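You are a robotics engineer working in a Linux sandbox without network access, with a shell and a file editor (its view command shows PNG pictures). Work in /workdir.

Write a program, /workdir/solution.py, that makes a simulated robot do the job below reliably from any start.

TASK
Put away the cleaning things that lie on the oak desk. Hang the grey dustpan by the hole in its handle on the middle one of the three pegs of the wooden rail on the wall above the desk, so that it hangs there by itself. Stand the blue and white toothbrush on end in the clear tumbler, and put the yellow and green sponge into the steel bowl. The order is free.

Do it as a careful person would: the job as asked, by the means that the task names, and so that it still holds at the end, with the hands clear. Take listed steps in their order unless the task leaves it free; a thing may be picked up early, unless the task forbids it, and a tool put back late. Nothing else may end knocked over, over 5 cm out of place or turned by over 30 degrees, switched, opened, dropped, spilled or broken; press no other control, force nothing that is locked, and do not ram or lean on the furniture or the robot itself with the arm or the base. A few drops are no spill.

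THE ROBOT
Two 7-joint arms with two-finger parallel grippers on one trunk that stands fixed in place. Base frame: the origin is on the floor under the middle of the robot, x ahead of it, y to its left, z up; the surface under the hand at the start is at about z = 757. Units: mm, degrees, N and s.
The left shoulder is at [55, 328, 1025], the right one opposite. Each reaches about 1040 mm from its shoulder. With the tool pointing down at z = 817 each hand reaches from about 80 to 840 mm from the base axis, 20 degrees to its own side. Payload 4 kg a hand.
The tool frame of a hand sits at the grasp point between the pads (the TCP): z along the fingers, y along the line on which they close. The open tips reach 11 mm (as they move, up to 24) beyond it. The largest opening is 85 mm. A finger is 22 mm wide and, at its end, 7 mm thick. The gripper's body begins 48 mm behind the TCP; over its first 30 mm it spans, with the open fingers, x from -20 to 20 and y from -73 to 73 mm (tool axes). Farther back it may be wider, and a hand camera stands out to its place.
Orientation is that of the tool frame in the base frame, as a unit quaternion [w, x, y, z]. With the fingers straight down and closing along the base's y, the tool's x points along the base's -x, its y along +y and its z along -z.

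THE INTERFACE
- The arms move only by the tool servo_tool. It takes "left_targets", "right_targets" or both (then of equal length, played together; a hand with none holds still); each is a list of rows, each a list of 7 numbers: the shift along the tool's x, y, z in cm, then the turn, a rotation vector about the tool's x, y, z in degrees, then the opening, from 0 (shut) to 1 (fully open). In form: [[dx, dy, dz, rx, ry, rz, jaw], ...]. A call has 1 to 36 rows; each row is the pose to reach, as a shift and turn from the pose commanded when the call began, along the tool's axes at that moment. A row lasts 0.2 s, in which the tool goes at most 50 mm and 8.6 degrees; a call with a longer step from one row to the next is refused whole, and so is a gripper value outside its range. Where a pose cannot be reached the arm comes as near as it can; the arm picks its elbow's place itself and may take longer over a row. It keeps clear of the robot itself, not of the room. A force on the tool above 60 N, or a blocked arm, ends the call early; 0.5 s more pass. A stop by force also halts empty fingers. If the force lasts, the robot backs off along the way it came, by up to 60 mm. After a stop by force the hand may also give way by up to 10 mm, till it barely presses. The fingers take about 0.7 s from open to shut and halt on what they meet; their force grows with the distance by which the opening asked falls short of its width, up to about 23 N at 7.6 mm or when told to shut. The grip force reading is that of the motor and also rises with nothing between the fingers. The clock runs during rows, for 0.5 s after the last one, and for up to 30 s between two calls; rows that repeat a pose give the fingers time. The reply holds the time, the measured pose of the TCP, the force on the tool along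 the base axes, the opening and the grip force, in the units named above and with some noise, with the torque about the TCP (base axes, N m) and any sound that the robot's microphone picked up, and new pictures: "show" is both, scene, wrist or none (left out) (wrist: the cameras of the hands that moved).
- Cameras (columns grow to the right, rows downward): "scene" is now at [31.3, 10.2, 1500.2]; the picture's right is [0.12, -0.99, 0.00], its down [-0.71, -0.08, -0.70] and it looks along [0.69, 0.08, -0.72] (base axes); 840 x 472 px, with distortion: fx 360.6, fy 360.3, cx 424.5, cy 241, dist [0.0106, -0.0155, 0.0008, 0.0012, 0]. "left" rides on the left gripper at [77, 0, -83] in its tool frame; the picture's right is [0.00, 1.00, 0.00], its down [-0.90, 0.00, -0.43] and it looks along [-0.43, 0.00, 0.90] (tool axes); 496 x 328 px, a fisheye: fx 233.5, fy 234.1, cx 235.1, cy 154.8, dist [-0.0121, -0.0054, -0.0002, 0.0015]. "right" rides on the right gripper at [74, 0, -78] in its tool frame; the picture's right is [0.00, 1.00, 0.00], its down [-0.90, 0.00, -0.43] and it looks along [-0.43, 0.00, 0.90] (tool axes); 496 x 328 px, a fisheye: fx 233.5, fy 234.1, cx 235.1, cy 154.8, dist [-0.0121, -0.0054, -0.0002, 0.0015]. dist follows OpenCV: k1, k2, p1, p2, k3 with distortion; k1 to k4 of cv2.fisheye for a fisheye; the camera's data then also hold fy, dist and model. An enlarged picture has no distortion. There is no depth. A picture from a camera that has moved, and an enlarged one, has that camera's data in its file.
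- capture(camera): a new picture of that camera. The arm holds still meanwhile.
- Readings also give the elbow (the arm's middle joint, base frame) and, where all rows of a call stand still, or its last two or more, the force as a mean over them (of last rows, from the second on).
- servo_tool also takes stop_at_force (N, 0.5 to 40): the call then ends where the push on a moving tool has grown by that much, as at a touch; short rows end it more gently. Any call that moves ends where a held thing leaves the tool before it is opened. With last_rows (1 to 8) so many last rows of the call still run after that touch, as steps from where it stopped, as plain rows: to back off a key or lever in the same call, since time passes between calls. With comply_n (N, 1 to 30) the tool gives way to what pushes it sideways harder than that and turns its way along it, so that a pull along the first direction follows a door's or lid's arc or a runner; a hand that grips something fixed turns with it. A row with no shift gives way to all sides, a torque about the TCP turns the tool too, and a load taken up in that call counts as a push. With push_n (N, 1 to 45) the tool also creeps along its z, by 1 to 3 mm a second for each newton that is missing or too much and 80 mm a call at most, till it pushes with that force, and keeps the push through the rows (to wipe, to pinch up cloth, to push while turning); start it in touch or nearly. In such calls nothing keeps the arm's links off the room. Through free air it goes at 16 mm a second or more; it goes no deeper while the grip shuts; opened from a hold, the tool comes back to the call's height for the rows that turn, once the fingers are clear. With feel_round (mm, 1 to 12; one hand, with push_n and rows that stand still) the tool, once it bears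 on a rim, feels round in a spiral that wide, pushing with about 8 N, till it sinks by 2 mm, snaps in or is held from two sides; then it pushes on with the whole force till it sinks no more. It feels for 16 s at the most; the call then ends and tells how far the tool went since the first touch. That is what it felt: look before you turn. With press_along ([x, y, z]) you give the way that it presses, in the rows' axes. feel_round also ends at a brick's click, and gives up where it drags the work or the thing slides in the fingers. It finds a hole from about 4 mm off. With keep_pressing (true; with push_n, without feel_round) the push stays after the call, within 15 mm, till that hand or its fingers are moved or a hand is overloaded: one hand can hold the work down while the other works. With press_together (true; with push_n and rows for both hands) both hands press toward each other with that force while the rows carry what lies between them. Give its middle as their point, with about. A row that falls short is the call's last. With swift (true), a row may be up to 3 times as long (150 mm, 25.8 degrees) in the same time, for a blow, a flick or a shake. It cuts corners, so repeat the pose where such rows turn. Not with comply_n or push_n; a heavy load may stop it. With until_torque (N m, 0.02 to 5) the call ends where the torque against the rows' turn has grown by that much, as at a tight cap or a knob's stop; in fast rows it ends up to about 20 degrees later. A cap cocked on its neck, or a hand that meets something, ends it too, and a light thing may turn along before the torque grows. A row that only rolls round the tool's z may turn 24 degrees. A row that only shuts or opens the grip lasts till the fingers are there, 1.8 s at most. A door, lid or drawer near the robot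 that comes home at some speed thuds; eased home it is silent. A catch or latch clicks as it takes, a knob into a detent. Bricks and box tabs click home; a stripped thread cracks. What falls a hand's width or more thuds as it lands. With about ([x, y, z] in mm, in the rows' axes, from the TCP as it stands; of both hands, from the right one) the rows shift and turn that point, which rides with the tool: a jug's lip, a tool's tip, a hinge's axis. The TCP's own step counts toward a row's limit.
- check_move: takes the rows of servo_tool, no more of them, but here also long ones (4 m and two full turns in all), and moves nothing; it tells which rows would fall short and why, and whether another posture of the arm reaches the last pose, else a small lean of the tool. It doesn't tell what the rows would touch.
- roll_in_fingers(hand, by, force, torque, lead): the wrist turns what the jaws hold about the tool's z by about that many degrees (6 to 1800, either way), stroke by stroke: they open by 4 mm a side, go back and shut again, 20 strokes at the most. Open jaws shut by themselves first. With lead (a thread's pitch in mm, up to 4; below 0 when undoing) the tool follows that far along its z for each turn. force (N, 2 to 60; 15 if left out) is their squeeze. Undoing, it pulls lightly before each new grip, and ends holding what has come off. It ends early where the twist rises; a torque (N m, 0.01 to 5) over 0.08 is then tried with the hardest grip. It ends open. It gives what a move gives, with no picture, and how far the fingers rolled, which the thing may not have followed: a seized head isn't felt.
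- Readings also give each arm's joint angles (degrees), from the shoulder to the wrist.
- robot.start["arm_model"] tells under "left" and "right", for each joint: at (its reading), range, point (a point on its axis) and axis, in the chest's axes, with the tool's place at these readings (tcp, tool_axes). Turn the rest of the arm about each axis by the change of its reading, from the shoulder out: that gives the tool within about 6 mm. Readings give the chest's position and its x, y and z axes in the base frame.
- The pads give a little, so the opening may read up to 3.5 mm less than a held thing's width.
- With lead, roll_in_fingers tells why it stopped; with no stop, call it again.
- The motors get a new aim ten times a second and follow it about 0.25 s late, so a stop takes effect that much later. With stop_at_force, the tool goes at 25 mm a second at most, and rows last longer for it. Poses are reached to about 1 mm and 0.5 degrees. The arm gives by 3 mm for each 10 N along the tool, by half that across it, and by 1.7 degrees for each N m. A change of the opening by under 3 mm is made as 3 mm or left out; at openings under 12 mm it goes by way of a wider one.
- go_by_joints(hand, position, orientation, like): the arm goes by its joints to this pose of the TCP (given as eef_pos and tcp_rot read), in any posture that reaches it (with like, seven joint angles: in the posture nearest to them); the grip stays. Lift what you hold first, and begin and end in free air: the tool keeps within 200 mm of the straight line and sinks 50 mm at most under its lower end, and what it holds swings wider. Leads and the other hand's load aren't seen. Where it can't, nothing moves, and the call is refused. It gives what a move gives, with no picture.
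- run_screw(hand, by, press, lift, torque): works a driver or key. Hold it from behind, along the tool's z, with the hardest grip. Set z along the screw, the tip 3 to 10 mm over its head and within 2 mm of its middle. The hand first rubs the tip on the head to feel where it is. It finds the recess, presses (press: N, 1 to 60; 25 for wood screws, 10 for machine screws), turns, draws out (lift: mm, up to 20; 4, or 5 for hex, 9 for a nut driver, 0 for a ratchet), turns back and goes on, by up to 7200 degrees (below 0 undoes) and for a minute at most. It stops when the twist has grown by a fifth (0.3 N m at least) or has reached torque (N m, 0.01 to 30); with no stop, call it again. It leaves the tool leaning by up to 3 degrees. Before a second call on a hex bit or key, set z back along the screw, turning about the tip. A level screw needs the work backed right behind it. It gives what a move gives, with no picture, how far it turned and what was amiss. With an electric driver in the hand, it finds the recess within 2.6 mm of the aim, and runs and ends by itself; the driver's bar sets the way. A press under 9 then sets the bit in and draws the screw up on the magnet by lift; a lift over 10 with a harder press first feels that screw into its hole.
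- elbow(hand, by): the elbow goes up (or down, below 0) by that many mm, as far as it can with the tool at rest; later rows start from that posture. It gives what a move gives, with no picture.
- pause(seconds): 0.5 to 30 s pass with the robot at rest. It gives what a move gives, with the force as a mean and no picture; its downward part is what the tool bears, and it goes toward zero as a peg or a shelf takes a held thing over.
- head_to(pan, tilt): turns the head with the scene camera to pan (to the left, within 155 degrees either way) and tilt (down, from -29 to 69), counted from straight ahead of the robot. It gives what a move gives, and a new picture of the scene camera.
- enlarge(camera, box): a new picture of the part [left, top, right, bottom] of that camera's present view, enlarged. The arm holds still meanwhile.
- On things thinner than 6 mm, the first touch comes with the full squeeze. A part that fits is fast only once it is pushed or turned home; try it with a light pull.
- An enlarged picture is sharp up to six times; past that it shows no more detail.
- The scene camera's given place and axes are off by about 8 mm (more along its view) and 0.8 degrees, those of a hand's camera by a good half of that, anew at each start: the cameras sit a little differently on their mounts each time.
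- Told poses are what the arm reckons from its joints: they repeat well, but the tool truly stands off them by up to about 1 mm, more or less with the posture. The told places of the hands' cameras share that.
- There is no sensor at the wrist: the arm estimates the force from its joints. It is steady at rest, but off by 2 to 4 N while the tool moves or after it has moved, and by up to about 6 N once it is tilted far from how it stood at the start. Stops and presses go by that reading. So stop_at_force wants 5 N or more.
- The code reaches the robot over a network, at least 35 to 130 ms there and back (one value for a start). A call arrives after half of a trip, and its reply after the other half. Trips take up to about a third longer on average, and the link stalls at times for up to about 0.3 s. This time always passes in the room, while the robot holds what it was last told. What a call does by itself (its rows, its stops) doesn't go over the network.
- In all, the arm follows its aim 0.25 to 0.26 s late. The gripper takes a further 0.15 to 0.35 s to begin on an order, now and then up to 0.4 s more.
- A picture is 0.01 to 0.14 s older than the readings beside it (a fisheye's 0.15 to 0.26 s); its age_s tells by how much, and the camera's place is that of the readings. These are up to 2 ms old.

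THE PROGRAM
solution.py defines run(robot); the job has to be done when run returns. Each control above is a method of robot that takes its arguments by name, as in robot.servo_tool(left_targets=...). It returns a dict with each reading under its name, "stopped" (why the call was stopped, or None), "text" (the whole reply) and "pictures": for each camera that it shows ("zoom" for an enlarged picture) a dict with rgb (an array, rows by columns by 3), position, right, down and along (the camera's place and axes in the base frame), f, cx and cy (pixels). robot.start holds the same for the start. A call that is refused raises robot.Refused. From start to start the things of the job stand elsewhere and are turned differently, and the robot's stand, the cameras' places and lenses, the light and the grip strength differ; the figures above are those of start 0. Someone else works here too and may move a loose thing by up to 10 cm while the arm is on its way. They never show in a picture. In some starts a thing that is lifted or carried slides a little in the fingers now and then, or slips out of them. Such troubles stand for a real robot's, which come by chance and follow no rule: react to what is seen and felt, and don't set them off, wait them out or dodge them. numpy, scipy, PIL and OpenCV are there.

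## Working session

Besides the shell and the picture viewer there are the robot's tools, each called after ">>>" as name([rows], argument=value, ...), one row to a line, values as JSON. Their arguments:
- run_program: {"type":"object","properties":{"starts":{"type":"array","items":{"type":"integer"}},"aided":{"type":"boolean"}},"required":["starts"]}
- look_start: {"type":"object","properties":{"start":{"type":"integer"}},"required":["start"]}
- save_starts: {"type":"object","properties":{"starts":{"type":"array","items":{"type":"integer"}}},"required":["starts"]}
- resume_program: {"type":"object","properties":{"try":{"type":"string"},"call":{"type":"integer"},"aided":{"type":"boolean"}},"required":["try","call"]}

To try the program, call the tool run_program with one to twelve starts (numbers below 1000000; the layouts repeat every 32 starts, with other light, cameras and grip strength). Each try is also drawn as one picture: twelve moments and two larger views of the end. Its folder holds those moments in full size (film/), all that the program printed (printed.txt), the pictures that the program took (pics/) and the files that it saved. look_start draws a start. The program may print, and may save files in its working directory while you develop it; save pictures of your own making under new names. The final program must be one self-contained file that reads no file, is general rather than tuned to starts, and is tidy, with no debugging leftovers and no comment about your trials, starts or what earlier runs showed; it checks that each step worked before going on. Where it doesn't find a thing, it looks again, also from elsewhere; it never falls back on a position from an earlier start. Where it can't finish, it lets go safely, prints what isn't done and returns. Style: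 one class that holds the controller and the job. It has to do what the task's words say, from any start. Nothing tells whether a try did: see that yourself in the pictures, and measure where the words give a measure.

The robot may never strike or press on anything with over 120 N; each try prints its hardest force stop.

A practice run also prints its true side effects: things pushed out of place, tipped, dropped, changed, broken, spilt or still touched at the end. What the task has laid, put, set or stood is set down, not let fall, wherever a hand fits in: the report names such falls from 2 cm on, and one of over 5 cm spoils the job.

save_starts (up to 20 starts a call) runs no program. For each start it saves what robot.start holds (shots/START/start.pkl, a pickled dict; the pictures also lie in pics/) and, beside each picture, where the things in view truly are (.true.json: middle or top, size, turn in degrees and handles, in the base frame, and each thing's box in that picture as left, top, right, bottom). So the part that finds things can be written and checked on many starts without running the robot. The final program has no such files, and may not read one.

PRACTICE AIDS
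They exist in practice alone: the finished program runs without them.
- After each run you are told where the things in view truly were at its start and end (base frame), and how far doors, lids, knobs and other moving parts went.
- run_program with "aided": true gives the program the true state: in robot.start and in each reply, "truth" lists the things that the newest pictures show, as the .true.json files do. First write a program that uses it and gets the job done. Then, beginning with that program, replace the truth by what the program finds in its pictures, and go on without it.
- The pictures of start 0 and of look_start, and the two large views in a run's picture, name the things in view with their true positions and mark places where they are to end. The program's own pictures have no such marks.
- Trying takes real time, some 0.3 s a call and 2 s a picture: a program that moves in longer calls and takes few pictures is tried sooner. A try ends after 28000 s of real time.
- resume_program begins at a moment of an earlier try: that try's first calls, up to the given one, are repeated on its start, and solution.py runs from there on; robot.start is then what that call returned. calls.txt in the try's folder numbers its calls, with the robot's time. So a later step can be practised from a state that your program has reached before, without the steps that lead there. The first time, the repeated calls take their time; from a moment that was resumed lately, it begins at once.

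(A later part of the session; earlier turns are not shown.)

View /workdir/dev/m0.png

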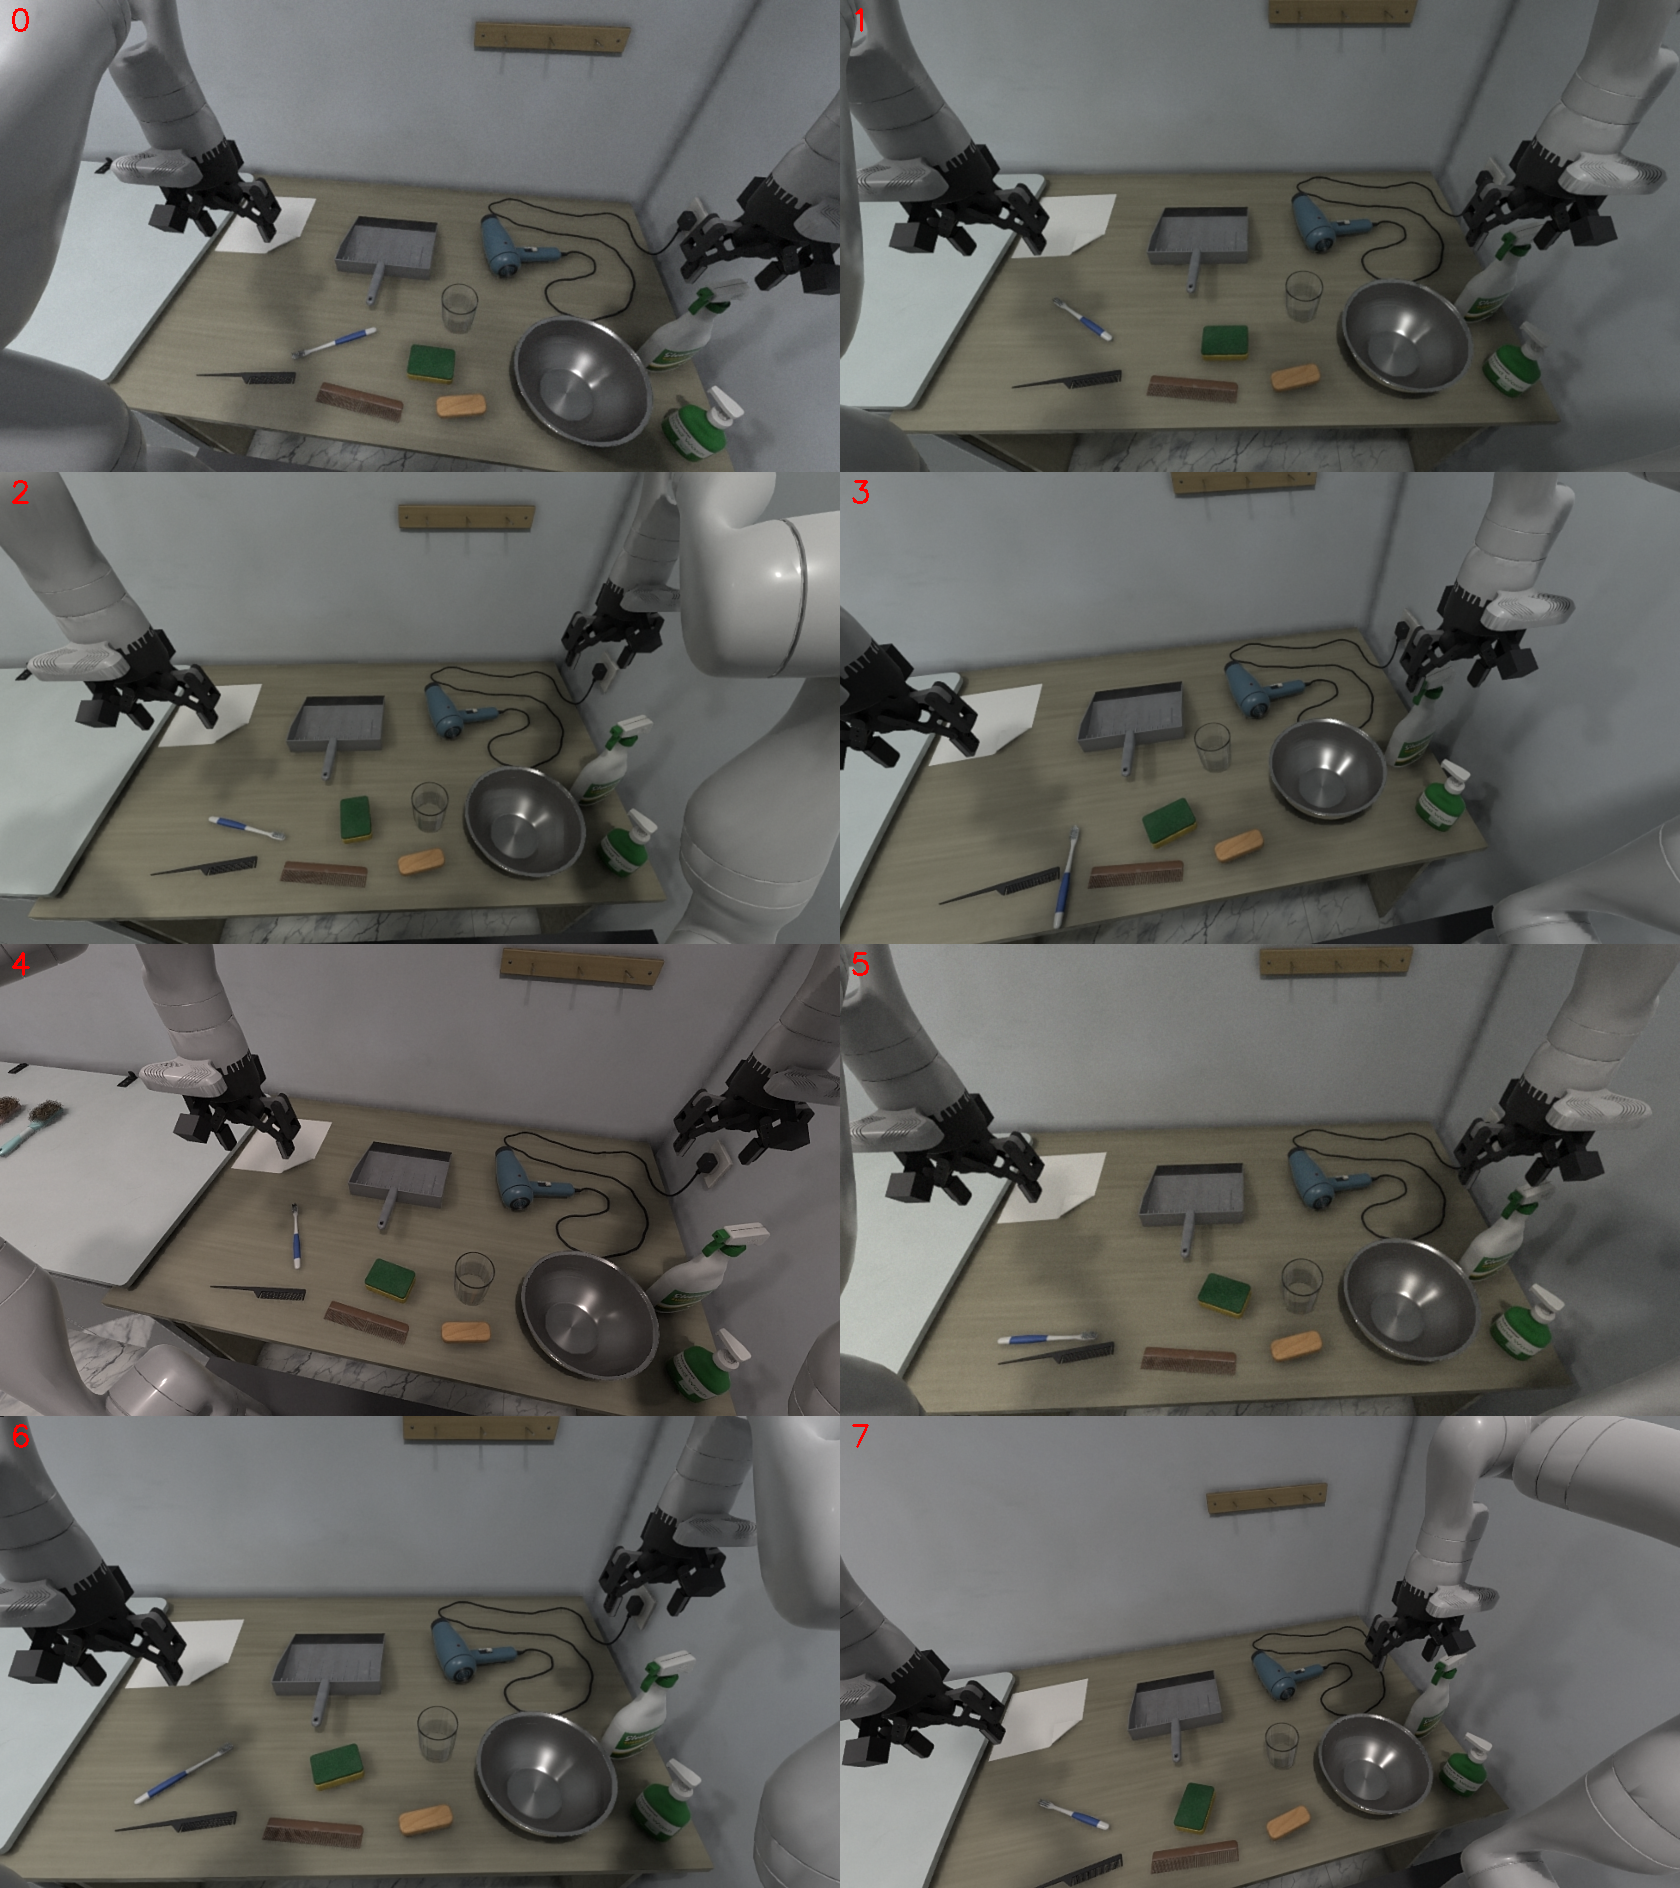

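View /workdir/dev/m1.png

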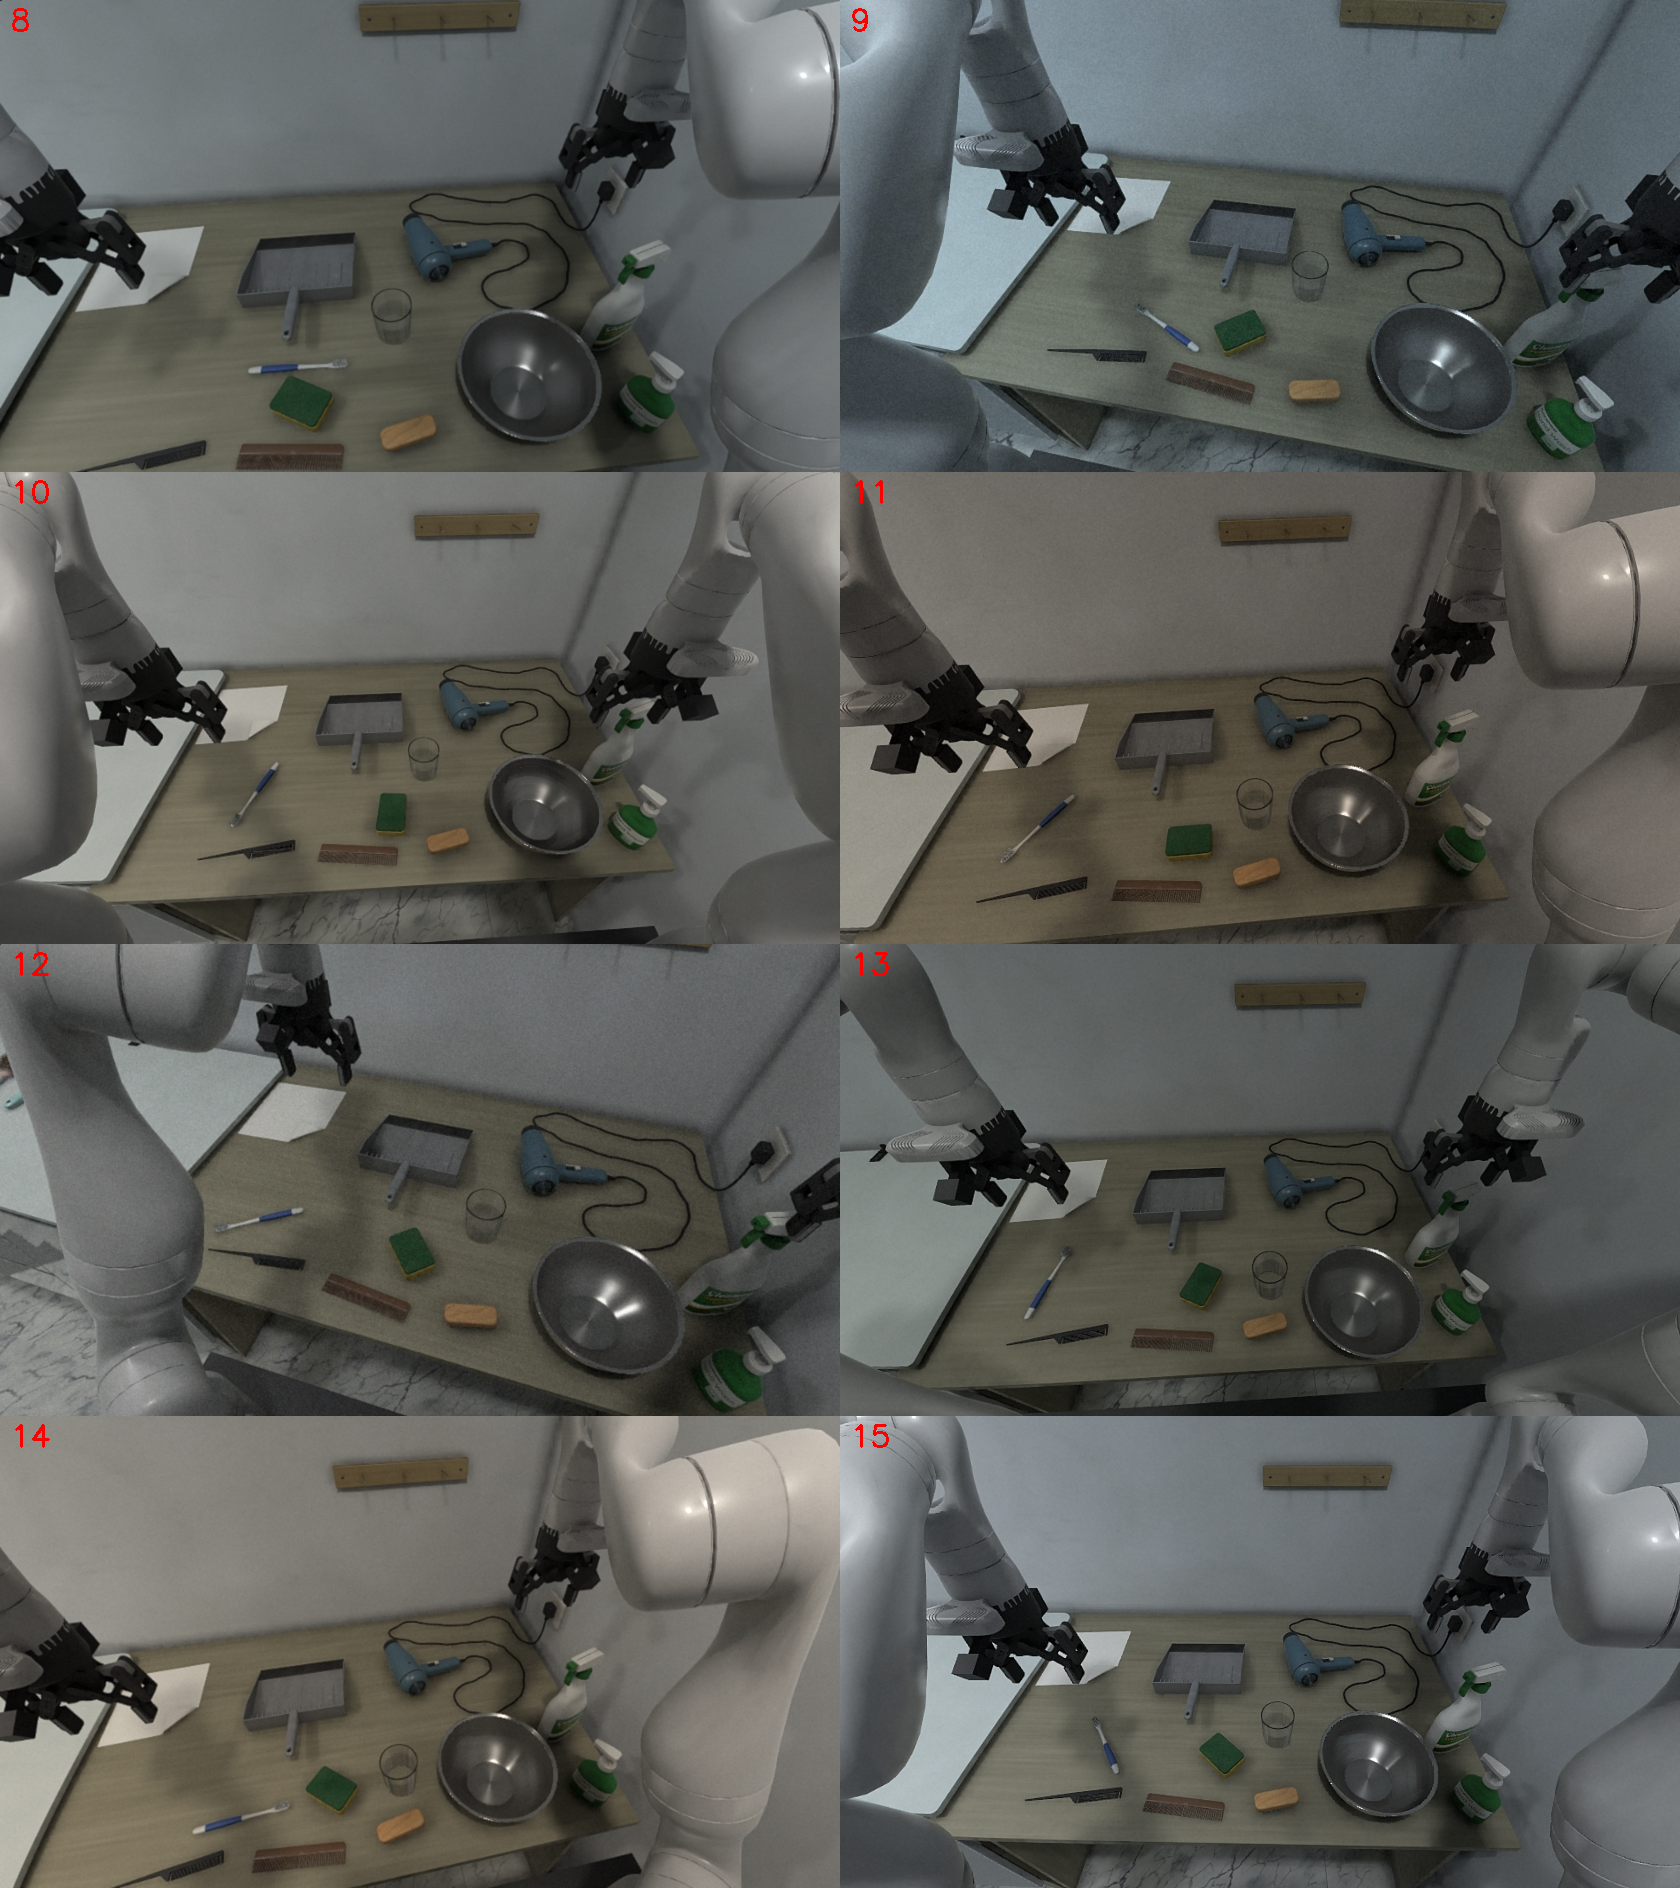

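```bash
cd /workdir; python3 -c "
import json,pickle
for i in range(32):
    t=json.load(open(f'shots/{i}/pics/000_scene.true.json'))['things']
    d={x['name']:x for x in t}
    s=pickle.load(open(f'shots/{i}/start.pkl','rb'))
    print(i,s['head pan, tilt'],s['left_eef_pos'],s['right_eef_pos'], s['chest position'])
    for n in ['dustpan','middle peg','toothbrush','tumbler','sponge','steel mixing bowl']:
        x=d.get(n)
        print('   ',n,{k:v for k,v in x.items() if k not in('name','box','tilt')} if x else None)
    print('    other',[(x['name'],x.get('centre')) for x in t if x['name'] not in ['dustpan','middle peg','toothbrush','tumbler','sponge','steel mixing bowl'] and 'moves' not in x])
" > dev/truth.txt; head -100 dev/truth.txt
```

```text
0 [6.6, 45.8] [373.7, 335.9, 1129.6] [373.4, -335.0, 1129.1] [0.1, -0.1, 1024.9]
    dustpan {'centre': [642.0, 200.0, 789.0], 'size': [343.0, 245.0, 64.0], 'yaw': 0.0, 'foot_top_z': [757.0, 821.0], 'handles': [[523.0, 200.0, 806.0]]}
    middle peg {'top': [932.0, -150.0, 1226.0], 'size': [12.0, 68.0], 'yaw': -90.0}
    toothbrush {'centre': [396.0, 265.0, 765.0], 'size': [190.0, 15.0, 17.0], 'yaw': 118.0, 'foot_top_z': [757.0, 774.0], 'handles': [[414.0, 232.0, 761.0]]}
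    tumbler {'centre': [489.0, -1.0, 803.0], 'size': [80.0, 78.0, 92.0], 'yaw': -45.0, 'foot_top_z': [757.0, 849.0]}
    sponge {'centre': [369.0, 46.0, 773.0], 'corners': [[398.0, 1.0, 774.0], [399.0, 90.0, 786.0], [340.0, 91.0, 760.0], [339.0, 2.0, 760.0]], 'top_z': 789.0}
    steel mixing bowl {'centre': [350.0, -230.0, 807.0], 'size': [240.0, 236.0, 100.0], 'yaw': -90.0, 'foot_top_z': [757.0, 857.0]}
    other [('surface spray bottle', [450.0, -435.0, 892.0]), ('soap dispenser', [290.0, -430.0, 825.0]), ('tail comb', [295.0, 430.0, 759.0]), ('comb', [280.0, 180.0, 759.0])]
1 [-1.1, 46.3] [374.1, 335.3, 1129.6] [373.2, -336.1, 1128.7] [-0.0, -0.0, 1024.8]
    dustpan {'centre': [692.0, 150.0, 789.0], 'size': [343.0, 245.0, 64.0], 'yaw': 0.0, 'foot_top_z': [757.0, 821.0], 'handles': [[573.0, 150.0, 806.0]]}
    middle peg {'top': [982.0, -200.0, 1226.0], 'size': [12.0, 68.0], 'yaw': -90.0}
    toothbrush {'centre': [490.0, 394.0, 765.0], 'size': [190.0, 15.0, 17.0], 'yaw': 56.0, 'foot_top_z': [757.0, 774.0], 'handles': [[469.0, 362.0, 761.0]]}
    tumbler {'centre': [510.0, -97.0, 803.0], 'size': [80.0, 78.0, 92.0], 'yaw': 10.0, 'foot_top_z': [757.0, 849.0]}
    sponge {'centre': [420.0, 70.0, 773.0], 'corners': [[450.0, 25.0, 760.0], [450.0, 115.0, 760.0], [390.0, 115.0, 760.0], [390.0, 25.0, 786.0]], 'top_z': 789.0}
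    steel mixing bowl {'centre': [400.0, -280.0, 807.0], 'size': [240.0, 236.0, 100.0], 'yaw': -90.0, 'foot_top_z': [757.0, 857.0]}
    other [('surface spray bottle', [500.0, -485.0, 892.0]), ('soap dispenser', [340.0, -480.0, 825.0]), ('tail comb', [345.0, 380.0, 759.0]), ('comb', [330.0, 130.0, 759.0]), ('nail brush', [340.0, -70.0, 774.0])]
2 [-1.5, 46.8] [373.9, 335.5, 1129.8] [498.9, -335.6, 1129.5] [-0.1, -0.0, 1024.8]
    dustpan {'centre': [642.0, 200.0, 789.0], 'size': [343.0, 245.0, 64.0], 'yaw': 0.0, 'foot_top_z': [757.0, 821.0], 'handles': [[523.0, 200.0, 806.0]]}
    middle peg {'top': [932.0, -150.0, 1226.0], 'size': [12.0, 68.0], 'yaw': -90.0}
    toothbrush {'centre': [384.0, 370.0, 765.0], 'size': [190.0, 15.0, 17.0], 'yaw': -106.0, 'foot_top_z': [757.0, 774.0], 'handles': [[394.0, 407.0, 761.0]]}
    tumbler {'centre': [397.0, -41.0, 803.0], 'size': [80.0, 78.0, 92.0], 'yaw': -75.0, 'foot_top_z': [757.0, 849.0]}
    sponge {'centre': [392.0, 125.0, 773.0], 'corners': [[441.0, 102.0, 786.0], [432.0, 161.0, 760.0], [343.0, 148.0, 760.0], [352.0, 89.0, 760.0]], 'top_z': 789.0}
    steel mixing bowl {'centre': [350.0, -230.0, 807.0], 'size': [240.0, 236.0, 100.0], 'yaw': -90.0, 'foot_top_z': [757.0, 857.0]}
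    other [('surface spray bottle', [450.0, -435.0, 892.0]), ('tail comb', [295.0, 430.0, 759.0]), ('hair dryer plug', [750.0, -538.0, 897.0]), ('soap dispenser', [290.0, -430.0, 825.0]), ('comb', [280.0, 180.0, 759.0])]
3 [-10.5, 47.5] [374.1, 335.2, 1129.5] [373.8, -335.4, 1129.3] [0.1, 0.1, 1024.9]
    dustpan {'centre': [692.0, 200.0, 789.0], 'size': [343.0, 245.0, 64.0], 'yaw': 0.0, 'foot_top_z': [757.0, 821.0], 'handles': [[573.0, 200.0, 806.0]]}
    middle peg {'top': [982.0, -150.0, 1226.0], 'size': [12.0, 68.0], 'yaw': -90.0}
    toothbrush {'centre': [354.0, 310.0, 765.0], 'size': [190.0, 15.0, 17.0], 'yaw': -1.0, 'foot_top_z': [757.0, 774.0], 'handles': [[316.0, 311.0, 761.0]]}
    tumbler {'centre': [566.0, 7.0, 803.0], 'size': [80.0, 78.0, 92.0], 'yaw': -126.0, 'foot_top_z': [757.0, 849.0]}
    sponge {'centre': [417.0, 114.0, 773.0], 'corners': [[461.0, 82.0, 760.0], [430.0, 166.0, 760.0], [373.0, 146.0, 774.0], [404.0, 62.0, 786.0]], 'top_z': 789.0}
    steel mixing bowl {'centre': [450.0, -220.0, 807.0], 'size': [240.0, 236.0, 100.0], 'yaw': -91.0, 'foot_top_z': [757.0, 857.0]}
    other [('surface spray bottle', [500.0, -435.0, 892.0]), ('soap dispenser', [340.0, -430.0, 825.0]), ('tail comb', [345.0, 430.0, 759.0]), ('comb', [330.0, 180.0, 759.0])]
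4 [10.3, 48.7] [374.0, 335.5, 1129.9] [498.9, -334.7, 1129.5] [-0.1, 0.1, 1024.7]
    dustpan {'centre': [642.0, 200.0, 789.0], 'size': [343.0, 245.0, 64.0], 'yaw': 0.0, 'foot_top_z': [757.0, 821.0], 'handles': [[523.0, 200.0, 806.0]]}
    middle peg {'top': [932.0, -150.0, 1226.0], 'size': [12.0, 68.0], 'yaw': -90.0}
    toothbrush {'centre': [448.0, 407.0, 765.0], 'size': [190.0, 15.0, 17.0], 'yaw': 26.0, 'foot_top_z': [757.0, 774.0], 'handles': [[414.0, 390.0, 761.0]]}
    tumbler {'centre': [391.0, -20.0, 803.0], 'size': [80.0, 78.0, 92.0], 'yaw': -136.0, 'foot_top_z': [757.0, 849.0]}
    sponge {'centre': [371.0, 152.0, 773.0], 'corners': [[409.0, 190.0, 774.0], [350.0, 202.0, 760.0], [333.0, 114.0, 760.0], [392.0, 102.0, 760.0]], 'top_z': 789.0}
    steel mixing bowl {'centre': [350.0, -230.0, 807.0], 'size': [240.0, 236.0, 100.0], 'yaw': -90.0, 'foot_top_z': [757.0, 857.0]}
    other [('surface spray bottle', [450.0, -435.0, 892.0]), ('tail comb', [295.0, 430.0, 759.0]), ('hair dryer plug', [750.0, -538.0, 897.0]), ('soap dispenser', [290.0, -430.0, 825.0]), ('comb', [280.0, 180.0, 759.0])]
5 [-2.4, 46.8] [373.8, 335.0, 1129.1] [373.7, -335.3, 1129.4] [-0.1, 0.2, 1024.6]
    dustpan {'centre': [642.0, 150.0, 789.0], 'size': [343.0, 245.0, 64.0], 'yaw': 0.0, 'foot_top_z': [757.0, 821.0], 'handles': [[523.0, 150.0, 806.0]]}
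    middle peg {'top': [932.0, -200.0, 1226.0], 'size': [12.0, 68.0], 'yaw': -90.0}
    toothbrush {'centre': [332.0, 407.0, 765.0], 'size': [190.0, 15.0, 17.0], 'yaw': -89.0, 'foot_top_z': [757.0, 774.0], 'handles': [[331.0, 445.0, 761.0]]}
    tumbler {'centre': [395.0, -88.0, 803.0], 'size': [80.0, 78.0, 92.0], 'yaw': 4.0, 'foot_top_z': [757.0, 849.0]}
    sponge {'centre': [401.0, 66.0, 773.0], 'corners': [[445.0, 97.0, 786.0], [390.0, 119.0, 760.0], [357.0, 35.0, 760.0], [412.0, 13.0, 774.0]], 'top_z': 789.0}
    steel mixing bowl {'centre': [350.0, -280.0, 807.0], 'size': [240.0, 236.0, 100.0], 'yaw': -90.0, 'foot_top_z': [757.0, 857.0]}
    other [('surface spray bottle', [450.0, -485.0, 892.0]), ('soap dispenser', [290.0, -480.0, 825.0]), ('tail comb', [295.0, 380.0, 759.0]), ('comb', [280.0, 130.0, 759.0]), ('nail brush', [290.0, -70.0, 774.0])]
6 [-1.6, 45.2] [373.7, 335.4, 1129.5] [499.3, -335.2, 1129.6] [-0.1, 0.1, 1024.7]
    dustpan {'centre': [692.0, 200.0, 789.0], 'size': [343.0, 245.0, 64.0], 'yaw': 0.0, 'foot_top_z': [757.0, 821.0], 'handles': [[573.0, 200.0, 806.0]]}
    middle peg {'top': [982.0, -150.0, 1226.0], 'size': [12.0, 68.0], 'yaw': -90.0}
    toothbrush {'centre': [450.0, 450.0, 765.0], 'size': [190.0, 15.0, 17.0], 'yaw': -49.0, 'foot_top_z': [757.0, 774.0], 'handles': [[425.0, 479.0, 761.0]]}
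    tumbler {'centre': [501.0, -46.0, 803.0], 'size': [80.0, 78.0, 92.0], 'yaw': 94.0, 'foot_top_z': [757.0, 849.0]}
    sponge {'centre': [452.0, 152.0, 773.0], 'corners': [[494.0, 119.0, 760.0], [467.0, 204.0, 774.0], [410.0, 185.0, 760.0], [438.0, 100.0, 760.0]], 'top_z': 789.0}
    steel mixing bowl {'centre': [400.0, -230.0, 807.0], 'size': [240.0, 236.0, 100.0], 'yaw': -90.0, 'foot_top_z': [757.0, 857.0]}
    other [('surface spray bottle', [500.0, -435.0, 892.0]), ('soap dispenser', [340.0, -430.0, 825.0]), ('tail comb', [345.0, 430.0, 759.0]), ('comb', [330.0, 180.0, 759.0]), ('hair dryer plug', [800.0, -538.0, 897.0])]
7 [-13.7, 42.5] [373.9, 335.3, 1128.9] [373.7, -335.5, 1129.3] [-0.0, 0.1, 1024.7]
    dustpan {'centre': [642.0, 100.0, 789.0], 'size': [343.0, 245.0, 64.0], 'yaw': 0.0, 'foot_top_z': [757.0, 821.0], 'handles': [[523.0, 100.0, 806.0]]}
    middle peg {'top': [932.0, -250.0, 1226.0], 'size': [12.0, 68.0], 'yaw': -90.0}
    toothbrush {'centre': [428.0, 340.0, 765.0], 'size': [190.0, 15.0, 17.0], 'yaw': 59.0, 'foot_top_z': [757.0, 774.0], 'handles': [[409.0, 307.0, 761.0]]}
    tumbler {'centre': [455.0, -151.0, 803.0], 'size': [80.0, 78.0, 92.0], 'yaw': 171.0, 'foot_top_z': [757.0, 849.0]}
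    sponge {'centre': [372.0, 70.0, 773.0], 'corners': [[425.0, 79.0, 760.0], [343.0, 116.0, 760.0], [319.0, 61.0, 760.0], [401.0, 24.0, 774.0]], 'top_z': 789.0}
    steel mixing bowl {'centre': [350.0, -330.0, 807.0], 'size': [240.0, 236.0, 100.0], 'yaw': -90.0, 'foot_top_z': [757.0, 857.0]}
    other [('surface spray bottle', [450.0, -535.0, 892.0]), ('tail comb', [295.0, 330.0, 759.0]), ('soap dispenser', [290.0, -530.0, 825.0]), ('nail brush', [290.0, -120.0, 774.0])]
8 [-6.3, 45.1] [373.8, 334.8, 1129.4] [498.9, -335.1, 1129.8] [-0.1, -0.1, 1024.8]
    dustpan {'centre': [642.0, 200.0, 789.0], 'size': [343.0, 245.0, 64.0], 'yaw': 0.0, 'foot_top_z': [757.0, 821.0], 'handles': [[523.0, 200.0, 806.0]]}
    middle peg {'top': [932.0, -150.0, 1226.0], 'size': [12.0, 68.0], 'yaw': -90.0}
    toothbrush {'centre': [441.0, 184.0, 765.0], 'size': [190.0, 15.0, 17.0], 'yaw': -91.0, 'foot_top_z': [757.0, 774.0], 'handles': [[442.0, 222.0, 761.0]]}
    tumbler {'centre': [508.0, -5.0, 803.0], 'size': [80.0, 78.0, 92.0], 'yaw': 176.0, 'foot_top_z': [757.0, 849.0]}
    sponge {'centre': [363.0, 166.0, 773.0], 'corners': [[410.0, 192.0, 760.0], [357.0, 220.0, 774.0], [316.0, 140.0, 786.0], [368.0, 112.0, 760.0]], 'top_z': 789.0}
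    steel mixing bowl {'centre': [350.0, -230.0, 807.0], 'size': [240.0, 236.0, 100.0], 'yaw': -90.0, 'foot_top_z': [757.0, 857.0]}
    other [('surface spray bottle', [450.0, -435.0, 892.0]), ('tail comb', [295.0, 430.0, 759.0]), ('hair dryer plug', [750.0, -538.0, 897.0]), ('soap dispenser', [290.0, -430.0, 825.0]), ('comb', [280.0, 180.0, 759.0])]
9 [9.9, 45.9] [373.9, 335.0, 1129.4] [373.2, -335.8, 1129.3] [-0.2, 0.0, 1024.6]
    dustpan {'centre': [692.0, 200.0, 789.0], 'size': [343.0, 245.0, 64.0], 'yaw': 0.0, 'foot_top_z': [757.0, 821.0], 'handles': [[573.0, 200.0, 806.0]]}
    middle peg {'top': [982.0, -150.0, 1226.0], 'size': [12.0, 68.0], 'yaw': -90.0}
    toothbrush {'centre': [431.0, 307.0, 765.0], 'size': [190.0, 15.0, 17.0], 'yaw': 64.0, 'foot_top_z': [757.0, 774.0], 'handles': [[415.0, 273.0, 761.0]]}
    tumbler {'centre': [586.0, 17.0, 803.0], 'size': [80.0, 78.0, 92.0], 'yaw': 10.0, 'foot_top_z': [757.0, 849.0]}
    sponge {'centre': [439.0, 144.0, 773.0], 'corners': [[490.0, 126.0, 760.0], [437.0, 198.0, 760.0], [388.0, 162.0, 760.0], [441.0, 90.0, 774.0]], 'top_z': 789.0}
    steel mixing bowl {'centre': [400.0, -230.0, 807.0], 'size': [240.0, 236.0, 100.0], 'yaw': -90.0, 'foot_top_z': [757.0, 857.0]}
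    other [('surface spray bottle', [500.0, -435.0, 892.0]), ('soap dispenser', [340.0, -430.0, 825.0]), ('tail comb', [345.0, 430.0, 759.0]), ('comb', [330.0, 180.0, 759.0])]
10 [-3.5, 45.9] [374.1, 335.6, 1130.0] [373.4, -335.2, 1129.2] [-0.1, -0.0, 1024.9]
    dustpan {'centre': [692.0, 150.0, 789.0], 'size': [343.0, 245.0, 64.0], 'yaw': 0.0, 'foot_top_z': [757.0, 821.0], 'handles': [[573.0, 150.0, 806.0]]}
    middle peg {'top': [982.0, -200.0, 1226.0], 'size': [12.0, 68.0], 'yaw': -90.0}
    toothbrush {'centre': [501.0, 403.0, 765.0], 'size': [190.0, 15.0, 17.0], 'yaw': 161.0, 'foot_top_z': [757.0, 774.0], 'handles': [[537.0, 391.0, 761.0]]}
    tumbler {'centre': [546.0, -28.0, 803.0], 'size': [80.0, 78.0, 92.0], 'yaw': 88.0, 'foot_top_z': [757.0, 849.0]}
    sponge {'centre': [415.0, 55.0, 773.0], 'corners': [[462.0, 81.0, 760.0], [373.0, 89.0, 774.0], [368.0, 29.0, 760.0], [457.0, 21.0, 760.0]], 'top_z': 789.0}
    steel mixing bowl {'centre': [390.0, -284.0, 807.0], 'size': [240.0, 236.0, 100.0], 'yaw': 2.0, 'foot_top_z': [757.0, 857.0]}
    other [('surface spray bottle', [500.0, -485.0, 892.0]), ('soap dispenser', [340.0, -480.0, 825.0]), ('tail comb', [345.0, 380.0, 759.0]), ('comb', [330.0, 130.0, 759.0]), ('nail brush', [340.0, -70.0, 774.0])]
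11 [-5.7, 43.0] [373.7, 334.8, 1129.5] [498.8, -335.4, 1129.6] [-0.0, 0.1, 1024.9]
    dustpan {'centre': [692.0, 200.0, 789.0], 'size': [343.0, 245.0, 64.0], 'yaw': 0.0, 'foot_top_z': [757.0, 821.0], 'handles': [[573.0, 200.0, 806.0]]}
    middle peg {'top': [982.0, -150.0, 1226.0], 'size': [12.0, 68.0], 'yaw': -90.0}
    toothbrush {'centre': [495.0, 467.0, 765.0], 'size': [190.0, 15.0, 17.0], 'yaw': 146.0, 'foot_top_z': [757.0, 774.0], 'handles': [[526.0, 446.0, 761.0]]}
    tumbler {'centre': [480.0, -26.0, 803.0], 'size': [80.0, 78.0, 92.0], 'yaw': 5.0, 'foot_top_z': [757.0, 849.0]}
    sponge {'centre': [420.0, 120.0, 773.0], 'corners': [[450.0, 75.0, 760.0], [450.0, 165.0, 760.0], [390.0, 165.0, 760.0], [390.0, 75.0, 786.0]], 'top_z': 789.0}
    steel mixing bowl {'centre': [416.0, -211.0, 807.0], 'size': [240.0, 236.0, 100.0], 'yaw': -1.0, 'foot_top_z': [757.0, 857.0]}
    other [('surface spray bottle', [500.0, -435.0, 892.0]), ('soap dispenser', [340.0, -430.0, 825.0]), ('tail comb', [345.0, 430.0, 759.0]), ('comb', [330.0, 180.0, 759.0]), ('hair dryer plug', [800.0, -538.0, 897.0])]
12 [16.1, 48.7] [498.9, 335.3, 1129.7] [373.9, -335.8, 1129.1] [-0.1, -0.0, 1024.9]
    dustpan {'centre': [692.0, 250.0, 789.0], 'size': [343.0, 245.0, 64.0], 'yaw': 0.0, 'foot_top_z': [757.0, 821.0], 'handles': [[573.0, 250.0, 806.0]]}
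    middle peg None
    toothbrush {'centre': [435.0, 521.0, 765.0], 'size': [190.0, 15.0, 17.0], 'yaw': 123.0, 'foot_top_z': [757.0, 774.0], 'handles': [[456.0, 489.0, 761.0]]}
```

```bash
cd /workdir; python3 -c "
import json,pickle,numpy as np
for i in range(32):
    d={}
    for c in ['left','right','scene']:
        d.update({x['name']:x for x in json.load(open(f'shots/{i}/pics/000_{c}.true.json'))['things']})
    s=pickle.load(open(f'shots/{i}/start.pkl','rb'))
    def f(n,k='centre'):
        x=d.get(n)
        return '%4d %4d %4s'%(x[k][0],x[k][1],int(x['yaw']) if 'yaw' in x else '') if x else '   -    -    -'
    p=s['pictures']['scene']
    print('%2d'%i,'D',f('dustpan'),'P',f('middle peg','top'),d.get('middle peg',{'top':[0,0,0]})['top'][2],'T',f('toothbrush'),'G',f('tumbler'),'S',f('sponge'),'B',f('steel mixing bowl'),'L',round(s['left_eef_pos'][0]),round(s['left_eef_pos'][2]),'R',round(s['right_eef_pos'][0]),'f',p['f'],s['pictures']['left']['f'],s['pictures']['right']['f'], d['dustpan']['size'], d['dustpan']['foot_top_z'])
"; python3 -c "
import pickle
for i in range(0,32,3):
    s=pickle.load(open(f'/workdir/shots/{i}/start.pkl','rb'))
    print(s['left_joint angles'],s['right_joint angles'],s['pictures']['left']['position'],s['pictures']['left']['along'],s['pictures']['scene']['position'])
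"
```

```text
 0 D  642  200    0 P  932 -150  -90 1226.0 T  396  265  118 G  489   -1  -45 S  369   46      B  350 -230  -90 L 374 1130 R 373 f 360.6 233.5 233.5 [343.0, 245.0, 64.0] [757.0, 821.0]
 1 D  692  150    0 P  982 -200  -90 1226.0 T  490  394   56 G  510  -97   10 S  420   70      B  400 -280  -90 L 374 1130 R 373 f 378.9 233.5 233.5 [343.0, 245.0, 64.0] [757.0, 821.0]
 2 D  642  200    0 P  932 -150  -90 1226.0 T  384  370 -106 G  397  -41  -75 S  392  125      B  350 -230  -90 L 374 1130 R 499 f 343.2 233.5 233.5 [343.0, 245.0, 64.0] [757.0, 821.0]
 3 D  692  200    0 P  982 -150  -90 1226.0 T  354  310   -1 G  566    7 -126 S  417  114      B  450 -220  -91 L 374 1130 R 374 f 371.2 233.5 233.5 [343.0, 245.0, 64.0] [757.0, 821.0]
 4 D  642  200    0 P  932 -150  -90 1226.0 T  448  407   26 G  391  -20 -136 S  371  152      B  350 -230  -90 L 374 1130 R 499 f 360.8 233.5 233.5 [343.0, 245.0, 64.0] [757.0, 821.0]
 5 D  642  150    0 P  932 -200  -90 1226.0 T  332  407  -89 G  395  -88    4 S  401   66      B  350 -280  -90 L 374 1129 R 374 f 381.9 233.5 233.5 [343.0, 245.0, 64.0] [757.0, 821.0]
 6 D  692  200    0 P  982 -150  -90 1226.0 T  450  450  -49 G  501  -46   94 S  452  152      B  400 -230  -90 L 374 1130 R 499 f 405.6 233.5 233.5 [343.0, 245.0, 64.0] [757.0, 821.0]
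 7 D  642  100    0 P  932 -250  -90 1226.0 T  428  340   59 G  455 -151  171 S  372   70      B  350 -330  -90 L 374 1129 R 374 f 326.3 233.5 233.5 [343.0, 245.0, 64.0] [757.0, 821.0]
 8 D  642  200    0 P  932 -150  -90 1226.0 T  441  184  -91 G  508   -5  176 S  363  166      B  350 -230  -90 L 374 1129 R 499 f 407.2 233.5 233.5 [343.0, 245.0, 64.0] [757.0, 821.0]
 9 D  692  200    0 P  982 -150  -90 1226.0 T  431  307   64 G  586   17   10 S  439  144      B  400 -230  -90 L 374 1129 R 373 f 388.9 233.5 233.5 [343.0, 245.0, 64.0] [757.0, 821.0]
10 D  692  150    0 P  982 -200  -90 1226.0 T  501  403  161 G  546  -28   88 S  415   55      B  390 -284    2 L 374 1130 R 373 f 324.8 233.5 233.5 [343.0, 245.0, 64.0] [757.0, 821.0]
11 D  692  200    0 P  982 -150  -90 1226.0 T  495  467  146 G  480  -26    5 S  420  120      B  416 -211   -1 L 374 1130 R 499 f 355.5 233.5 233.5 [343.0, 245.0, 64.0] [757.0, 821.0]
12 D  692  250    0 P    -    -    - 0 T  435  521  123 G  546   47   32 S  439  172      B  400 -180  -90 L 499 1130 R 374 f 408.2 233.5 233.5 [343.0, 245.0, 64.0] [757.0, 821.0]
13 D  642  200    0 P  932 -150  -90 1226.0 T  434  498  -10 G  393  -36  164 S  394  124      B  313 -223 -179 L 374 1129 R 373 f 330.2 233.5 233.5 [343.0, 245.0, 64.0] [757.0, 821.0]
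14 D  642  200    0 P  932 -150  -90 1226.0 T  377  301  -84 G  393  -34  -75 S  395  114      B  350 -230  -90 L 374 1130 R 499 f 345.0 233.5 233.5 [343.0, 245.0, 64.0] [757.0, 821.0]
15 D  692  200    0 P  982 -150  -90 1226.0 T  479  404   36 G  511  -23  170 S  447  109      B  400 -230  -90 L 374 1130 R 499 f 339.2 233.5 233.5 [343.0, 245.0, 64.0] [757.0, 821.0]
16 D  642  200    0 P  932 -150  -90 1226.0 T  433  200   85 G  528    6 -174 S  370  120      B  309 -238  179 L 374 1129 R 373 f 396.2 233.5 233.5 [343.0, 245.0, 64.0] [757.0, 821.0]
17 D  692  200    0 P  982 -150  -90 1226.0 T  555  471   64 G  573   -8 -153 S  443   59      B  420 -232  177 L 374 1130 R 374 f 338.2 233.5 233.5 [343.0, 245.0, 64.0] [757.0, 821.0]
18 D  642  200    0 P  932 -150  -90 1226.0 T  395  375  -57 G  410  -42   19 S  384  125      B  350 -230  -90 L 374 1130 R 499 f 332.4 233.5 233.5 [343.0, 245.0, 64.0] [757.0, 821.0]
19 D  642  150    0 P  932 -200  -90 1226.0 T  409  339  100 G  553  -60  -98 S  389   73      B  379 -267    5 L 374 1129 R 374 f 328.5 233.5 233.5 [343.0, 245.0, 64.0] [757.0, 821.0]
20 D  642  200    0 P  932 -150  -90 1226.0 T  486  420 -130 G  523   13   -4 S  404   88      B  350 -230  -90 L 374 1129 R 499 f 335.9 233.5 233.5 [343.0, 245.0, 64.0] [757.0, 821.0]
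21 D  642  250    0 P  932 -100  -90 1226.0 T  423  535   18 G  478   36  178 S  410  204      B  350 -180  -90 L 374 1129 R 374 f 329.3 233.5 233.5 [343.0, 245.0, 64.0] [757.0, 821.0]
22 D  692  150    0 P  982 -200  -90 1226.0 T  398  306   86 G  568  -68 -163 S  444  -61      B  400 -280  -90 L 374 1129 R 374 f 392.8 233.5 233.5 [343.0, 245.0, 64.0] [757.0, 821.0]
23 D  642  200    0 P  932 -150  -90 1226.0 T  496  399  -13 G  501   -3   36 S  418  146      B  350 -230  -90 L 374 1130 R 373 f 385.9 233.5 233.5 [343.0, 245.0, 64.0] [757.0, 821.0]
24 D  692  150    0 P  982 -200  -90 1226.0 T  437  313  -73 G  537  -60  -52 S  418   15      B  431 -284  -92 L 374 1130 R 373 f 385.1 233.5 233.5 [343.0, 245.0, 64.0] [757.0, 821.0]
25 D  642  200    0 P  932 -150  -90 1226.0 T  398  282  -66 G  411  -13 -135 S  370  120      B  350 -230  -90 L 374 1130 R 374 f 328.9 233.5 233.5 [343.0, 245.0, 64.0] [757.0, 821.0]
26 D  692  150    0 P  982 -200  -90 1226.0 T  467  237  111 G  445  -49  121 S  438   64      B  400 -280  -90 L 374 1130 R 374 f 353.6 233.5 233.5 [343.0, 245.0, 64.0] [757.0, 821.0]
27 D  692  150    0 P  982 -200  -90 1226.0 T  463  372   63 G  461  -12 -171 S  465  151      B  400 -280  -90 L 374 1129 R 374 f 366.6 233.5 233.5 [343.0, 245.0, 64.0] [757.0, 821.0]
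28 D  642  200    0 P  932 -150  -90 1226.0 T  429  462   49 G  491  -12  170 S  400  197      B  381 -225   -3 L 374 1129 R 373 f 347.2 233.5 233.5 [343.0, 245.0, 64.0] [757.0, 821.0]
29 D  642  250    0 P  932 -100  -90 1226.0 T  400  343 -103 G  436   22  169 S  542   64      B  314 -170 -176 L 374 1130 R 499 f 361.0 233.5 233.5 [343.0, 245.0, 64.0] [757.0, 821.0]
30 D  642  150    0 P  932 -200  -90 1226.0 T  379  319   75 G  534  -28 -179 S  376   83      B  372 -275   92 L 374 1129 R 373 f 327.2 233.5 233.5 [343.0, 245.0, 64.0] [757.0, 821.0]
31 D  692  150    0 P  982 -200  -90 1226.0 T  458  444  112 G  531  -55 -155 S  418   20      B  400 -280  -90 L 374 1130 R 373 f 325.0 233.5 233.5 [343.0, 245.0, 64.0] [757.0, 821.0]
[-106.7, -15.3, -82.6, 89.8, -15.2, 92.0, -156.2] [-107.8, -17.9, -80.1, 89.9, -17.8, 93.2, -152.7] [ 297.2  335.3 1211.9] [ 4.307e-01 -1.000e-04 -9.025e-01] [  31.3   10.2 1500.2]
[-108.5, -19.7, -78.4, 89.8, -19.3, 94.0, -150.5] [80.7, -7.4, 74.2, 92.9, 7.1, 89.1, 173.2] [ 297.   334.9 1211.8] [ 4.312e-01 -8.000e-04 -9.022e-01] [  28.8  -15.7 1497.5]
[-109.1, -20.7, -77.4, 89.8, -20.3, 94.5, -149.2] [36.9, 23.4, 61.3, 72.0, -20.5, 95.8, -159.9] [ 296.8  335.3 1212.2] [ 4.304e-01  5.000e-04 -9.026e-01] [  32.5   -2.4 1501.1]
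[-107.8, -18.2, -79.8, 89.8, -18.0, 93.3, -152.5] [80.7, -7.4, 74.2, 92.9, 7.1, 89.1, 173.3] [ 296.8  335.4 1211.9] [ 4.321e-01  5.000e-04 -9.018e-01] [  30.6   15.1 1499.9]
[35.7, 22.6, 58.7, 72.0, -19.3, 95.4, -161.0] [-108.1, -19.0, -78.9, 89.9, -18.7, 93.6, -151.5] [ 422.4  335.2 1211.9] [ 4.306e-01  2.000e-04 -9.025e-01] [  25.8   23.6 1495.8]
[-108.2, -19.1, -78.9, 89.8, -18.8, 93.7, -151.2] [36.9, 23.2, 61.3, 72.0, -20.6, 95.8, -159.9] [ 296.5  335.1 1211.7] [ 0.43   -0.001  -0.9029] [  33.4    1.6 1502.7]
[-70.2, 25.5, -102.0, 89.8, 25.1, 95.3, 149.4] [36.9, 23.3, 61.3, 72.0, -20.4, 95.8, -159.9] [ 297.   335.1 1212. ] [ 0.4311 -0.     -0.9023] [  31.4  -13.  1500.8]
[-109.5, -21.6, -76.6, 89.9, -21.2, 95.0, -148.0] [-107.8, -17.9, -80.0, 89.9, -17.9, 93.3, -152.7] [ 297.1  335.7 1211.8] [ 4.316e-01  1.000e-04 -9.020e-01] [  30.    12.1 1498.4]
[-108.3, -19.6, -78.3, 89.8, -19.3, 93.9, -150.3] [80.8, -7.4, 74.2, 93.0, 7.1, 89.1, 173.2] [ 297.   335.6 1212.6] [ 0.4336 -0.0039 -0.9011] [  32.3   -2.  1500.9]
[-108.8, -20.0, -78.1, 89.9, -19.7, 94.2, -150.1] [-108.4, -18.8, -79.3, 89.8, -18.5, 93.7, -151.6] [ 296.4  335.4 1211.7] [ 4.305e-01 -2.000e-04 -9.026e-01] [  31.2  -16.1 1501.5]
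[113.2, -37.8, 63.3, 92.8, 34.4, 103.7, 133.5] [104.6, -28.0, 69.9, 92.9, 26.4, 96.7, 146.2] [ 296.3  335.  1211.7] [ 4.298e-01 -4.000e-04 -9.030e-01] [ 3.2100e+01 -6.0000e-01  1.5003e+03]
```

>>> look_start(start=17)

```text
time_s: 0.0
left_eef_pos: [373.8, 335.7, 1129.6]
left_tcp_rot: [0.001, -0.001, 1.0, 0.001]
left_wrist_force: [0.0, 0.0, 0.0]
left_moment: [0.0, 0.0, 0.0]
left_width: 85.1
left_grasp_force: 0.1
left_joint angles: [-108.1, -18.7, -79.4, 89.8, -18.4, 93.5, -152.0]
left_elbow: [94.2, 192.8, 1420.8]
right_eef_pos: [373.7, -336.2, 1129.6]
right_tcp_rot: [0.0, 0.002, 1.0, 0.0]
right_wrist_force: [0.0, 0.0, 0.0]
right_moment: [0.0, 0.0, 0.0]
right_width: 85.1
right_grasp_force: 0.0
right_joint angles: [-107.9, -17.9, -80.0, 89.8, -17.7, 93.2, -152.8]
right_elbow: [92.0, -198.0, 1423.0]
chest position: [-0.0, 0.1, 1024.6]
chest axes: [[1.0, 0.0, 0.0], [0.0, 1.0, 0.0], [0.0, 0.0, 1.0]]
head pan, tilt: [3.1, 44.5]
pictures: runs/003_start17/pics/000_scene.png, runs/003_start17/pics/000_right.png, runs/003_start17/pics/000_left.png
```

View /workdir/runs/003_start17/pics/000_scene.png

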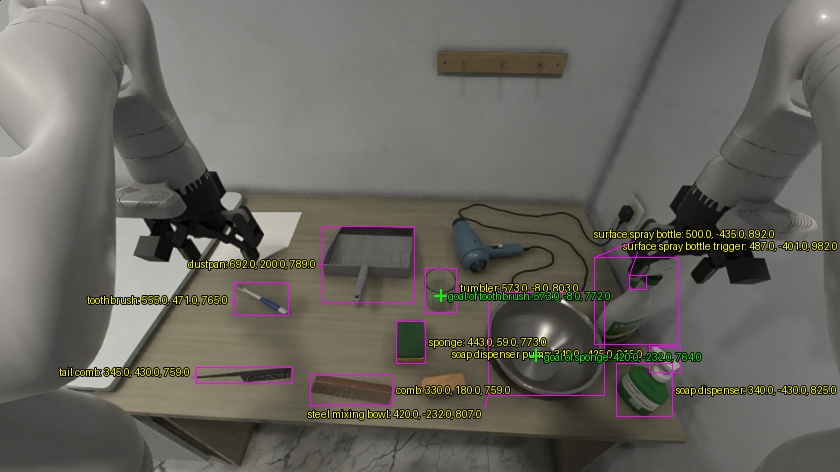

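```bash
cd /workdir; cat > solution.py <<'E'
import pickle
def run(robot):
    print([m for m in dir(robot) if not m.startswith('_')])
    out=[]
    for box in ([320,200,460,310],[465,0,640,100],[520,15,590,75],[350,255,400,315],[280,300,390,380],[420,270,500,345]):
        r=robot.enlarge(camera='scene',box=box)
        p=r['pictures']
        print(r['text'], {c:{a:(b.shape if a=='rgb' else b) for a,b in q.items()} for c,q in p.items()})
    r=robot.enlarge(camera='left',box=[110,130,250,260])
    print(r['text'], {c:{a:(b.shape if a=='rgb' else b) for a,b in q.items()} for c,q in r['pictures'].items()})
    print(r.get('truth'))
    r=robot.check_move(left_targets=[[0,0,10,0,0,0,1],[0,0,10,0,-90,0,1],[-80,0,10,0,-90,0,1]])
    print(r)
E
```

```text
(no output)
```

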